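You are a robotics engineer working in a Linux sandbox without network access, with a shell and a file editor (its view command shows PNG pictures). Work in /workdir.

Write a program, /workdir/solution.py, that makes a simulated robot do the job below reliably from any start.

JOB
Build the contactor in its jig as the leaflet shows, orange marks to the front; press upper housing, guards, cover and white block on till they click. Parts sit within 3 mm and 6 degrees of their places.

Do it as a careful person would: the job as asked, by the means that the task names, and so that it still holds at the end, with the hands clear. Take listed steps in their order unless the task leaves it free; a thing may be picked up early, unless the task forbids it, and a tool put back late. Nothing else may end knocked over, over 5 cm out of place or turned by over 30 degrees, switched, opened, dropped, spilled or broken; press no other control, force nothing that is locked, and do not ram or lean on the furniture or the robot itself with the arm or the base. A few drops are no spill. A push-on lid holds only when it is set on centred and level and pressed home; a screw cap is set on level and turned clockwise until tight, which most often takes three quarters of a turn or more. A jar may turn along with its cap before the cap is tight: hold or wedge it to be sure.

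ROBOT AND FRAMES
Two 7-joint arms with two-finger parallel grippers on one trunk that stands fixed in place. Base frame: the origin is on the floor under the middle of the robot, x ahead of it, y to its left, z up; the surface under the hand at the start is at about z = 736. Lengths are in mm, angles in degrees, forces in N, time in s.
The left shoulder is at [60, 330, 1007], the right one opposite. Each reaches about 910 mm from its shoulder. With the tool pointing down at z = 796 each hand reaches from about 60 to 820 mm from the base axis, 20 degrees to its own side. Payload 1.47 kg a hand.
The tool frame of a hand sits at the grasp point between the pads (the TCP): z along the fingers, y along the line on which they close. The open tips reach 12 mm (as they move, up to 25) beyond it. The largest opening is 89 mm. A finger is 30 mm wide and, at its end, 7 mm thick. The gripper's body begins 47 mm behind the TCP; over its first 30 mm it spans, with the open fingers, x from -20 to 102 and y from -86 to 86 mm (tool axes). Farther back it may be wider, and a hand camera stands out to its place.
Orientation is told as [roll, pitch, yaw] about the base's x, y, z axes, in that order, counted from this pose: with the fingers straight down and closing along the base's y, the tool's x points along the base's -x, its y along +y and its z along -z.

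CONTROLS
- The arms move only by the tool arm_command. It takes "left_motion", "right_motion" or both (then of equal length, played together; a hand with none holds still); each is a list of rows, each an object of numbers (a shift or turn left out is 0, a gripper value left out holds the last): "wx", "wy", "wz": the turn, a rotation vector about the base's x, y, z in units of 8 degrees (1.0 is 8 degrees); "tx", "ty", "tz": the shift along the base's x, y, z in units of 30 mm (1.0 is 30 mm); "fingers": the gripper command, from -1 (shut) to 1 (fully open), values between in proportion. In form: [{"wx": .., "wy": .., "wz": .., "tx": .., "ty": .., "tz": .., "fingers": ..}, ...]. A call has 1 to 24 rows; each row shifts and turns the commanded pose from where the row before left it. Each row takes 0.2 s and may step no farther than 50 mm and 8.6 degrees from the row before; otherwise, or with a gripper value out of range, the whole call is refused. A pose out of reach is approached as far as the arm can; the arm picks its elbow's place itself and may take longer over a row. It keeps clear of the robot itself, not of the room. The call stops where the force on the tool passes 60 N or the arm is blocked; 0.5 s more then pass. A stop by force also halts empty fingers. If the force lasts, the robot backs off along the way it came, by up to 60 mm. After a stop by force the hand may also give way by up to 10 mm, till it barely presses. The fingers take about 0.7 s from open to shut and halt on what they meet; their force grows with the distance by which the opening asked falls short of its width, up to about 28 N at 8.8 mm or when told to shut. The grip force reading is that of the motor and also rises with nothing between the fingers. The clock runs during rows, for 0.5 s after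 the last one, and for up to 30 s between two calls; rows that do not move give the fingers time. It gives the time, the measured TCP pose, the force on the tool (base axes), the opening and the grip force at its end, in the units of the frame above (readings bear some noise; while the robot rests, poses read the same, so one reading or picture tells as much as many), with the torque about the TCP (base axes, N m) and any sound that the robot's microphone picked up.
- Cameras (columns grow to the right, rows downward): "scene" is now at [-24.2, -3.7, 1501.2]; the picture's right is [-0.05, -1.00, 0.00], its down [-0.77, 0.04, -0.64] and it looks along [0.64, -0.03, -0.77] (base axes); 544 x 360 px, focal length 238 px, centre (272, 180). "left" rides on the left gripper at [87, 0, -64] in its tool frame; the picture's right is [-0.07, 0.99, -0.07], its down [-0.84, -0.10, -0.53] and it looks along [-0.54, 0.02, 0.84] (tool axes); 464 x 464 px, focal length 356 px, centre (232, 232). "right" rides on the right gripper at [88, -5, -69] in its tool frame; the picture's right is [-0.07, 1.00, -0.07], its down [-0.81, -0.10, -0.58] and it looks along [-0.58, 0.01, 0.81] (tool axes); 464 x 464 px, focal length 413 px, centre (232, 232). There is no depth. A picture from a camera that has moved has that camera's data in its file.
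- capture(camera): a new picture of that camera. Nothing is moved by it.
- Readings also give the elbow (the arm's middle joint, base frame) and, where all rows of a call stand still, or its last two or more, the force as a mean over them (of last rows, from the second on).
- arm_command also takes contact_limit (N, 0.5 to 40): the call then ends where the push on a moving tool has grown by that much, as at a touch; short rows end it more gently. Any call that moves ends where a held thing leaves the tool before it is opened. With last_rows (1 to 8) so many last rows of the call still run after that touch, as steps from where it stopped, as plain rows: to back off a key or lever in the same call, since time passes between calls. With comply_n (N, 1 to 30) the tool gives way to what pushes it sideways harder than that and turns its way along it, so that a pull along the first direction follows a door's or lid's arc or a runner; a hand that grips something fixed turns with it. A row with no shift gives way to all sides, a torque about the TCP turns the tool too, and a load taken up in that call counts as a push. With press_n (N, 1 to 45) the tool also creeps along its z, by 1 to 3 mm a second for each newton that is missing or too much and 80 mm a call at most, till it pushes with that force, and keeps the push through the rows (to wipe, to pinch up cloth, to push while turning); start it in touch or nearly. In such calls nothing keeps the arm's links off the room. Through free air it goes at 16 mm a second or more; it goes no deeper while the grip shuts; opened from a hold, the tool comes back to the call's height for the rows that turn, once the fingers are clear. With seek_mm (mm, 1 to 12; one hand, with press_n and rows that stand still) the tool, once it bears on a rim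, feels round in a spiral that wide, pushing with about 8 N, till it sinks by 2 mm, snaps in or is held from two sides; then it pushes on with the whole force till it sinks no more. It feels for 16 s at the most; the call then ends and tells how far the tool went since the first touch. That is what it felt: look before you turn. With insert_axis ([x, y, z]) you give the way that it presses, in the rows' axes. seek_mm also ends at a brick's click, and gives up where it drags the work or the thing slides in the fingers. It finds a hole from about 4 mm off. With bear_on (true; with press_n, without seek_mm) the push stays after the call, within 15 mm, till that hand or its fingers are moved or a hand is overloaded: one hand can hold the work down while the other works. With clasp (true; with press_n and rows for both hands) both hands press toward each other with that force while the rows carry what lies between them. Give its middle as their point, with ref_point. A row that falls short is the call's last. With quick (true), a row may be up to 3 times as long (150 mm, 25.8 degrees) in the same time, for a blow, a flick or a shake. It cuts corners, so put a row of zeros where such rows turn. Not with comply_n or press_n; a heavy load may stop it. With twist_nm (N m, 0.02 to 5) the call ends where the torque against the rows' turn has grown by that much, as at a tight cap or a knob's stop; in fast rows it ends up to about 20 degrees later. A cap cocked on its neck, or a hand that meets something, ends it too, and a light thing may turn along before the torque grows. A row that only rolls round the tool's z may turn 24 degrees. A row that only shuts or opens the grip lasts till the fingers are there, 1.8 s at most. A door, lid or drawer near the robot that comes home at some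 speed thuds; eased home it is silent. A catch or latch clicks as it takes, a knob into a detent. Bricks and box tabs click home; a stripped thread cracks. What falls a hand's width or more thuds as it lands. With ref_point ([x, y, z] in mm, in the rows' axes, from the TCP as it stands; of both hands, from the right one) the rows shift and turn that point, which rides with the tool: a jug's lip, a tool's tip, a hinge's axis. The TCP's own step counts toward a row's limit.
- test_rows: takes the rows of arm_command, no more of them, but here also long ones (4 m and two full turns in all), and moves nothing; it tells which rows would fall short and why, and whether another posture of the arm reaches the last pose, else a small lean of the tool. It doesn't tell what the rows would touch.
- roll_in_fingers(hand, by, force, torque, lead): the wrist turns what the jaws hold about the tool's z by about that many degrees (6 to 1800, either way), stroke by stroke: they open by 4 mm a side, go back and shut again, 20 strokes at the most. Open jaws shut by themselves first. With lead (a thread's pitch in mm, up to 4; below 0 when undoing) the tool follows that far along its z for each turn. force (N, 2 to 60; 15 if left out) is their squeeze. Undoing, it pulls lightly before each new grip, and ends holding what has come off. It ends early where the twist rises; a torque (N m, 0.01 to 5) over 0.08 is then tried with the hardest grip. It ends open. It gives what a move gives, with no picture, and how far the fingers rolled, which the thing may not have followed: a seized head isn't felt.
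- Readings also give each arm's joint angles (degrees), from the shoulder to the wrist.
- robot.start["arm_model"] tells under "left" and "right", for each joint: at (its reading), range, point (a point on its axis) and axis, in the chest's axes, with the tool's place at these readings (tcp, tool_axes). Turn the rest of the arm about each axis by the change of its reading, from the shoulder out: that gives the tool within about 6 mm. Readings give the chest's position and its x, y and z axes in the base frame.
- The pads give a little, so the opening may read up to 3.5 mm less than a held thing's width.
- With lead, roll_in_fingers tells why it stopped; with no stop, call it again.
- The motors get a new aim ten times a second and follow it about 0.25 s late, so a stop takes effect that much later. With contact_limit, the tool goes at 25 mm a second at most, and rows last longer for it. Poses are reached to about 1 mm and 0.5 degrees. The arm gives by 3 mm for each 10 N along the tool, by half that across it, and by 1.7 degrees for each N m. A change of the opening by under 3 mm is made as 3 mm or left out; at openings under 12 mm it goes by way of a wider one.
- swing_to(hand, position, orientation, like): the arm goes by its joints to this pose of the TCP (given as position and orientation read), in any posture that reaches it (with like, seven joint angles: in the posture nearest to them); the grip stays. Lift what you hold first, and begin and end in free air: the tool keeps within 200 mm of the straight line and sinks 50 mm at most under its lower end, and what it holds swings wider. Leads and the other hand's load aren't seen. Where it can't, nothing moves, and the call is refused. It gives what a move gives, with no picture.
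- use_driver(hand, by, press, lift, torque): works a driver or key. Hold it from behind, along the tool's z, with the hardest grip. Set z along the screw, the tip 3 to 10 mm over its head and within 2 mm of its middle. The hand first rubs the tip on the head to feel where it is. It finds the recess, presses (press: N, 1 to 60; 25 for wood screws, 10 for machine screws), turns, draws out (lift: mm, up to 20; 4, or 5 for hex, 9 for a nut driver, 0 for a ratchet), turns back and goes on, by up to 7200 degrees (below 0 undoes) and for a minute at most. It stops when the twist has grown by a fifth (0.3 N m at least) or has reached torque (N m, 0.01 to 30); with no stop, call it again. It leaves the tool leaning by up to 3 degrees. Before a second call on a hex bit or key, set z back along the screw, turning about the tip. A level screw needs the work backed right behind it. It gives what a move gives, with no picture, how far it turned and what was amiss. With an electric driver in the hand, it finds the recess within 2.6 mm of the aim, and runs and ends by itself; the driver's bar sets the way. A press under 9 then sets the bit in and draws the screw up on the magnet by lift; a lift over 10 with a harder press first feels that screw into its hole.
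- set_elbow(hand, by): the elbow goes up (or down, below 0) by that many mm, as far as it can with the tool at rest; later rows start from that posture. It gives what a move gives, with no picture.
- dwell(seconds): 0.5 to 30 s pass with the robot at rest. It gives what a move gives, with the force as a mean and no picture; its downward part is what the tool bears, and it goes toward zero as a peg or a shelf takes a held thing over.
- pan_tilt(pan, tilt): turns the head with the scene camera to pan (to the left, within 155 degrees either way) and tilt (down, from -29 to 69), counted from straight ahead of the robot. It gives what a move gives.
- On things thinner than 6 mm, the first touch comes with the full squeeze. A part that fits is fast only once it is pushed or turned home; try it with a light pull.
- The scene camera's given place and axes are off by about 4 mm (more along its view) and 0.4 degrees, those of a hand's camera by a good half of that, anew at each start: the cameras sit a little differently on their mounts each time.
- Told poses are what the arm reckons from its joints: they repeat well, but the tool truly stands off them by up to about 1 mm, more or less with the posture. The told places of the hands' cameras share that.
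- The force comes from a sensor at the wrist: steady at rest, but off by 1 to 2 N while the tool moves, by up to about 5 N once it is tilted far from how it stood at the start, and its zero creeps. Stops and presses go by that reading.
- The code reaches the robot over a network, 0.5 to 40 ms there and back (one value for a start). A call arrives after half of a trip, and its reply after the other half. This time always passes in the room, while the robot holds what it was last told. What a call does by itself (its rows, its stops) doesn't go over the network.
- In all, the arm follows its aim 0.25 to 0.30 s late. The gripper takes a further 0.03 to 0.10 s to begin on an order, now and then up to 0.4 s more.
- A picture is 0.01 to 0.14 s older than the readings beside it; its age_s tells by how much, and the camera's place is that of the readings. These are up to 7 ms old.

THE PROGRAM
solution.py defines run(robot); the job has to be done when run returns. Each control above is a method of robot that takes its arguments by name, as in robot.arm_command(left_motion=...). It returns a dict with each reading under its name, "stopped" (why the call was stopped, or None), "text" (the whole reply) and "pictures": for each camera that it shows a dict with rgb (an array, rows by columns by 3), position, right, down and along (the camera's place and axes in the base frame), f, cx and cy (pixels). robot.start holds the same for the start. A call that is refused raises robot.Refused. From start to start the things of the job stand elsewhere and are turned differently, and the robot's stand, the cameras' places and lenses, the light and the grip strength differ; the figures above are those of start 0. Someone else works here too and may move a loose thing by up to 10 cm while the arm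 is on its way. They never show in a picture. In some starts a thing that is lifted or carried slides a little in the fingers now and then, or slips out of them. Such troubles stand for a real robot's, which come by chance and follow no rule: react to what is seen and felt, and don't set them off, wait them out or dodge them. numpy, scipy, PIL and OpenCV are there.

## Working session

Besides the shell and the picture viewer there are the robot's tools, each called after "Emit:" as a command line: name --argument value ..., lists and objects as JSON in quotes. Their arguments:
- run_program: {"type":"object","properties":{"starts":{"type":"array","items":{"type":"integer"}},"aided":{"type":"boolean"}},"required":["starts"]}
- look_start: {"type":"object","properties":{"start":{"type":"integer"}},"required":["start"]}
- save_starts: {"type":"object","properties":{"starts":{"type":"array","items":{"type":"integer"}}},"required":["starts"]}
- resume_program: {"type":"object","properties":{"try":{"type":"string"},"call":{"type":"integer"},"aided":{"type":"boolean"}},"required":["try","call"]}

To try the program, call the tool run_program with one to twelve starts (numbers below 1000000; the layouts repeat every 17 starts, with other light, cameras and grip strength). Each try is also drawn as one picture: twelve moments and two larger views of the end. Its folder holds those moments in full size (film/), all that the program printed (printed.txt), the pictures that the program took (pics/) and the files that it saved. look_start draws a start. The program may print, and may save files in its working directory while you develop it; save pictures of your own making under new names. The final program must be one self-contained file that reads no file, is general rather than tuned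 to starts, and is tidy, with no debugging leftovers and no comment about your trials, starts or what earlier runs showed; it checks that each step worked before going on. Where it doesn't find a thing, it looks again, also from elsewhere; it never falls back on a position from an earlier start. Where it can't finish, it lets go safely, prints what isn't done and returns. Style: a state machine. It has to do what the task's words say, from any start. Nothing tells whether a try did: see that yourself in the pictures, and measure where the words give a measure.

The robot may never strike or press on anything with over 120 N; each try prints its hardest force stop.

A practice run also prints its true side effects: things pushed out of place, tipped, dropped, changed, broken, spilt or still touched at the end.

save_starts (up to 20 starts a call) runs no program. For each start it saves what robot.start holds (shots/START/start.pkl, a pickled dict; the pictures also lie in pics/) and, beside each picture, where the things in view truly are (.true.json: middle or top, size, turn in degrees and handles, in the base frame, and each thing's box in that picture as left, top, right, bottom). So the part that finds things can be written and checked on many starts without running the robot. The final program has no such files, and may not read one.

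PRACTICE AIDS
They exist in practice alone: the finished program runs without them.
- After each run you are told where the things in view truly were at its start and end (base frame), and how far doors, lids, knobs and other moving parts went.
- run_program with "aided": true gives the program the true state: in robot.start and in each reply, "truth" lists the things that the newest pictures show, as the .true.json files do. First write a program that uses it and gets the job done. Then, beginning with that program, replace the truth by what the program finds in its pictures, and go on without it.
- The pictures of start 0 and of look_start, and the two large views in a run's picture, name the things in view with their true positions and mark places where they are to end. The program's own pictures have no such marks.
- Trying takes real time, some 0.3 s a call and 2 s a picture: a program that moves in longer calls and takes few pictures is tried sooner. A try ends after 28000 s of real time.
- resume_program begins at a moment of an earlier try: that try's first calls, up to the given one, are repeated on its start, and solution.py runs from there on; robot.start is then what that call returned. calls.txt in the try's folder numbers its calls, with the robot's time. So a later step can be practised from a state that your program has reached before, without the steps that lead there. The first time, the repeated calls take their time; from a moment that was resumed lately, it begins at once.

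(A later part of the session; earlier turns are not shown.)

View /workdir/view/a.png

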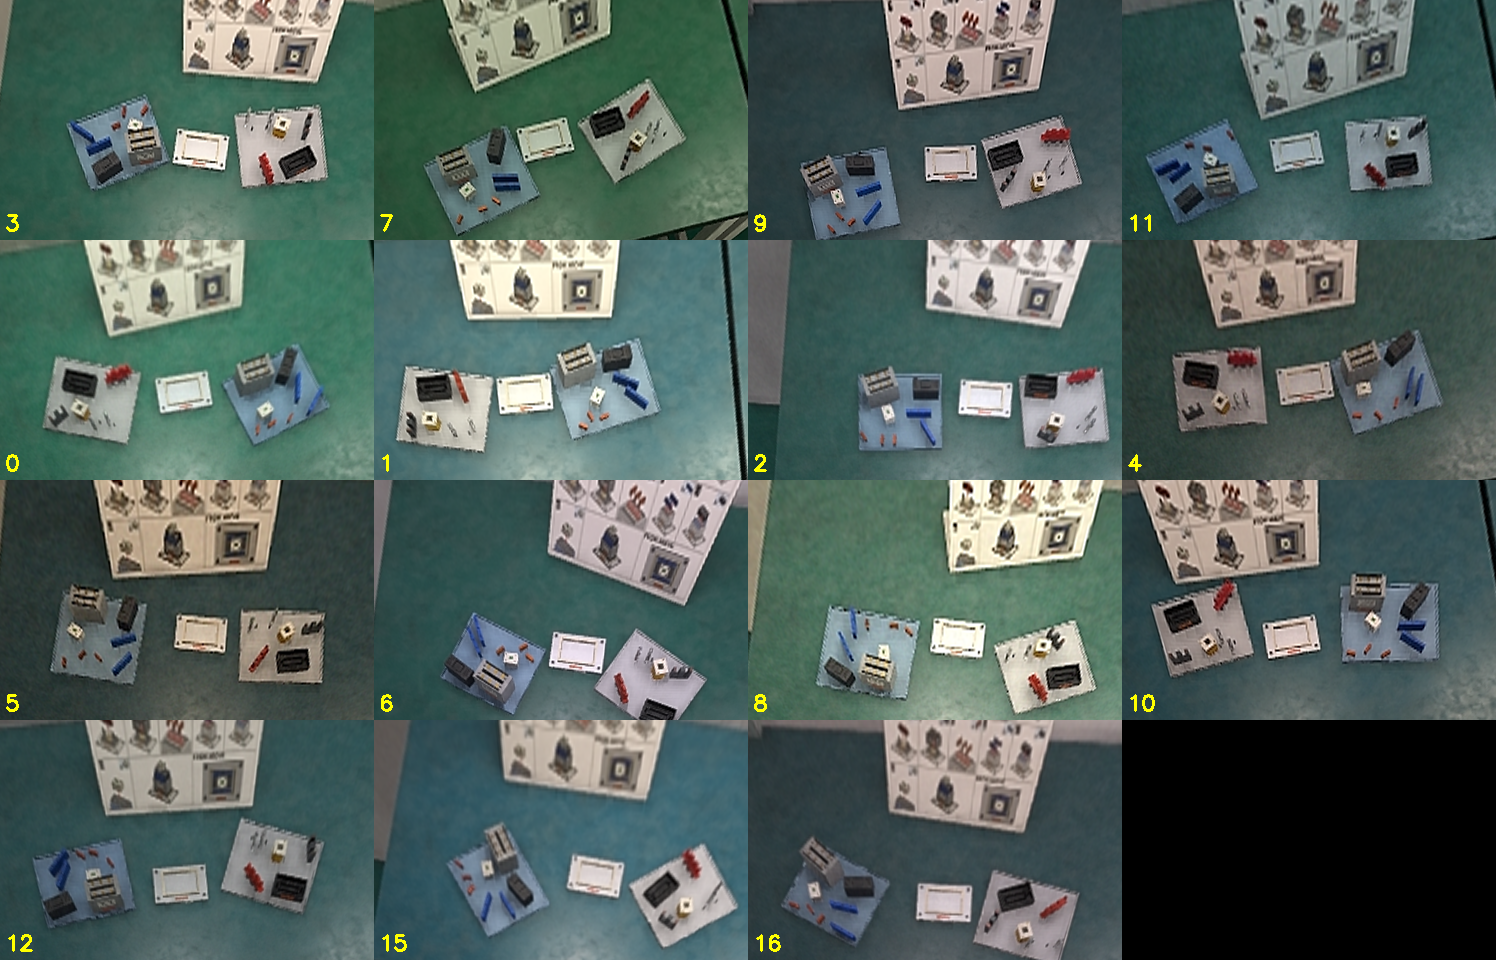

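```bash
cd /workdir && cat dev/ex3.py; grep -n -i -B1 -A3 "stop" runs/006_start0/printed.txt | cut -c1-400 | head -40; sed -n 1,14p runs/008_start19/printed.txt | cut -c1-200
```

```text
def run(robot):
    st={'last':robot.start}
    A=Arm(robot,'right',st); L=Arm(robot,'left',st)
    out=[]
    def show(tag,d,h='left'): print(tag,d['time_s'],d[h+'_position'],d[h+'_orientation'],d[h+'_force'],d[h+'_grip_width'],d[h+'_grasp_force'],d['stopped'])
    L.move([450,120,950],rpy2R([0,0,90]))
    R=Rot.from_euler('z',90,degrees=True).as_matrix()@rpy2R([0,-54,0])
    c=np.array([450,120,975.])-270*(R@A.cR[:,2]); P=c-R@A.cp
    d=robot.swing_to(hand='right',position=P.tolist(),orientation=R2rpy(R).tolist()); st['last']=d; print(d['text'])
    for yaw,fs in ((90,(1,0.3,-0.3,-0.7,-1)),(0,(1,-0.7))):
        for f in fs:
            L.move([450,120,950],rpy2R([0,0,yaw]))
            d=L.cmd([{'fingers':f},{}]); show('f%g'%f,d)
            out.append((dict(d),A.snap()['pictures']['right'],L.snap()['pictures']['left']))
    pickle.dump(out,open('grip.pkl','wb'))
    A.move(P+[0,-200,50],R)
    for f in (1,0.6,0.3,0,-0.3,-0.7,-1):
        L.move([450,100,770],rpy2R([0,0,90]),fingers=f)
        d=L.cmd([{},{}]); show('pre',d)
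        d=L.cmd([{'tz':-1.5/30}]*24,contact_limit=3); show('touch',d)
        if f==1: print(d['text'])
        d=L.cmd([{},{}]); show('rest',d)
    L.move([450,100,800],rpy2R([0,0,90]))
    for k in range(3): show('still',L.cmd([{}]))
    for dx in (0.2,0.2,0.2,0.5,0.5,-0.5,-0.5,1,1,-1,3,-3,10,-10):
        show('dx%g'%dx,L.cmd([{'tx':dx/30}])); show('  ',L.cmd([{}]))
    d=robot.test_rows(left_motion=[{'tx':10,'ty':-3},{'tx':3},{'wz':30}]); print(d)
    d=robot.dwell(seconds=0.5); print(d.keys())
28-pre 31.1 [449.8, 100.7, 770.0] [0.1, -0.3, 90.2] [0.0, -0.2, 0.0] 88.7 0.0 None
29:STOP stopped in row 17 (left hand): the force on the tool changed by as much as was asked; the commanded pose now lies on the row's line, as far along as the tool got
30:touch 35.1 [450.5, 100.0, 748.0] [0.1, -0.2, 90.2] [0.1, 0.2, 1.0] 88.7 0.9 stopped in row 17 (left hand): the force on the tool changed by as much as was asked; the commanded pose now lies on the row's line, as far along as the tool got
31-time_s: 35.1
32-left_position: [450.5, 100.0, 748.0]
33-left_orientation: [0.1, -0.2, 90.2]
--
51-head pan, tilt: [-2.7, 50.0]
52:stopped in row 17 (left hand): the force on the tool changed by as much as was asked; the commanded pose now lies on the row's line, as far along as the tool got
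53-rest 36.0 [450.5, 100.0, 748.0] [0.1, -0.2, 90.2] [0.3, 0.4, 1.0] 88.7 0.5 None
54-pre 38.3 [449.1, 101.0, 769.5] [0.1, -0.2, 90.2] [0.2, 0.0, 0.0] 70.7 0.0 None
55:STOP stopped in row 12 (left hand): the force on the tool changed by as much as was asked; the commanded pose now lies on the row's line, as far along as the tool got
56:touch 41.2 [449.5, 100.1, 753.9] [0.1, -0.2, 90.2] [0.3, 0.0, 0.2] 70.7 0.1 stopped in row 12 (left hand): the force on the tool changed by as much as was asked; the commanded pose now lies on the row's line, as far along as the tool got
57-rest 42.2 [449.6, 100.1, 753.9] [0.1, -0.2, 90.2] [0.2, 0.0, 0.1] 70.7 0.0 None
58-pre 44.4 [449.6, 100.6, 770.1] [0.1, 0.3, 89.7] [0.3, 0.0, 0.0] 57.6 0.1 None
59:STOP stopped in row 11 (left hand): the force on the tool changed by as much as was asked; the commanded pose now lies on the row's line, as far along as the tool got
60:touch 47.1 [449.7, 100.7, 757.0] [0.1, 0.2, 89.7] [0.0, 0.1, 0.4] 57.6 0.0 stopped in row 11 (left hand): the force on the tool changed by as much as was asked; the commanded pose now lies on the row's line, as far along as the tool got
61-rest 48.0 [449.8, 100.7, 757.0] [0.1, 0.2, 89.7] [0.0, 0.2, 0.3] 57.6 0.1 None
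62-pre 50.2 [449.7, 100.0, 770.0] [-0.4, 0.2, 90.2] [0.2, 0.1, 0.0] 44.9 0.0 None
63:STOP stopped in row 9 (left hand): the force on the tool changed by as much as was asked; the commanded pose now lies on the row's line, as far along as the tool got
64:touch 52.6 [450.2, 100.0, 759.3] [-0.3, 0.2, 90.2] [0.2, 0.2, 0.4] 44.9 0.3 stopped in row 9 (left hand): the force on the tool changed by as much as was asked; the commanded pose now lies on the row's line, as far along as the tool got
65-rest 53.6 [450.2, 100.0, 759.3] [-0.4, 0.2, 90.2] [0.1, 0.3, 0.2] 44.9 0.1 None
66-pre 55.8 [449.7, 100.3, 769.1] [0.1, -0.3, 90.2] [0.1, -0.1, 0.0] 30.8 0.1 None
67:STOP stopped in row 8 (left hand): the force on the tool changed by as much as was asked; the commanded pose now lies on the row's line, as far along as the tool got
68:touch 58.0 [450.2, 99.4, 760.3] [0.1, -0.3, 90.2] [0.1, -0.1, 0.0] 30.8 0.0 stopped in row 8 (left hand): the force on the tool changed by as much as was asked; the commanded pose now lies on the row's line, as far along as the tool got
69-rest 59.0 [450.3, 99.4, 760.3] [0.1, -0.3, 90.2] [0.0, -0.1, 0.1] 30.8 0.1 None
70-pre 60.7 [449.6, 100.4, 769.5] [0.1, 0.2, 89.7] [0.1, 0.0, 0.0] 13.6 0.0 None
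71:STOP stopped in row 8 (left hand): the force on the tool changed by as much as was asked; the commanded pose now lies on the row's line, as far along as the tool got
72:touch 62.9 [449.7, 100.3, 760.8] [0.1, 0.2, 89.7] [-0.1, -0.1, 0.5] 13.6 0.0 stopped in row 8 (left hand): the force on the tool changed by as much as was asked; the commanded pose now lies on the row's line, as far along as the tool got
73-rest 63.8 [449.7, 100.3, 760.8] [0.1, 0.2, 89.7] [0.0, -0.1, 0.3] 13.6 0.1 None
74-pre 65.5 [449.8, 99.9, 769.6] [0.0, -0.2, 90.2] [0.2, 0.1, -0.1] 0.0 23.1 None
75:STOP stopped in row 9 (left hand): the force on the tool changed by as much as was asked; the commanded pose now lies on the row's line, as far along as the tool got
76:touch 67.8 [449.9, 99.7, 759.6] [0.0, -0.2, 90.2] [0.2, -0.1, 0.4] 0.0 22.4 stopped in row 9 (left hand): the force on the tool changed by as much as was asked; the commanded pose now lies on the row's line, as far along as the tool got
77-rest 68.8 [449.9, 99.8, 759.6] [0.0, -0.2, 90.2] [0.2, -0.1, 0.4] 0.0 22.7 None
78-still 70.6 [450.1, 100.5, 800.0] [0.1, 0.2, 89.7] [0.1, 0.0, 0.1] 0.0 22.6 None
79-still 71.3 [450.1, 100.5, 800.0] [0.1, 0.2, 89.7] [0.2, 0.1, 0.0] 0.0 22.7 None
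--
108-   93.1 [451.7, 100.4, 799.9] [0.1, 0.2, 89.7] [0.2, 0.0, -0.1] 0.0 23.3 None
109:{'stopped': None, 'text': 'left hand would fall short: row 1, 2, 3 (row 1: the arm is stretched; short by 39.0 mm and 0.0 degrees; no clear posture reaches the last pose from here)', 'left hand would fall short': 'row 1, 2, 3 (row 1: the arm is stretched; short by 39.0 mm and 0.0 degrees; no clear posture reaches the last pose from here)', 'pictures': {}}
110:dict_keys(['stopped', 'text', 'time_s', 'left_position', 'left_orientation', 'left_force', 'left_mean force', 'left_ft_torque', 'left_grip_width', 'left_grasp_force', 'left_joint angles', 'left_elbow', 'right_position', 'right_orientation', 'right_force', 'right_mean force', 'right_ft_torque', 'right_grip_width', 'right_grasp_force', 'right_joint angles', 'right_elbow', 'chest position', 'ches
[ 618. -150.  751.]
jig left 12.0 [ 551.8 -145.1  978.3] [  40.5   53.6   10.6   35.3   -8.6   91.4 -143.9] 34
jig left 13.8 [ 570.  -126.4  865.4] [  34.1   34.2    9.    95.2  -10.6   29.2 -131.7] 41
jig left 16.1 [ 600.1 -163.1  898.3] [ 45.1  66.8  -2.3  25.7  -4.5  83.  -84.7] 93
SHORT
jig left 18.3 [ 595.5 -135.1  869.5] [ 47.1  40.6  -8.2  81.5   8.   40.5 -54.3] 130
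jig left 23.5 [ 599.5 -119.1  877.7] [ 61.7  49.4 -35.5  69.7  30.9  59.7  94.1] 289
tray left 26.1 [587.6 174.9 997.6] [ 58.3  21.1 -50.2  92.9  16.5  74.   71.7] 263
tray left 32.3 [544.1  41.2 997.4] [ 46.6  18.1 -18.9  89.9   6.3  73.  -87. ] 97
tray left 35.1 [499.5 105.5 988.2] [  39.6    3.8  -13.   109.     1.    67.2 -157.3] 23
jig right 41.6 [ 544.3 -123.9  970.2] [  79.5   22.1  -65.3  102.4   21.5   69.4 -159.9] 35
jig right 43.4 [ 559.3 -150.7  857.1] [  76.4   18.   -54.5  131.5   37.    19.1 -164.9] 42
jig right 46.6 [ 633.7 -110.1  910.1] [ 61.9  47.6 -61.7  81.5  42.2  75.9 -80.1] 123
jig right 48.2 [ 595.  -146.4  865.6] [ 82.5  37.8 -69.1 117.7  56.7  40.7 -86.6] 131
```

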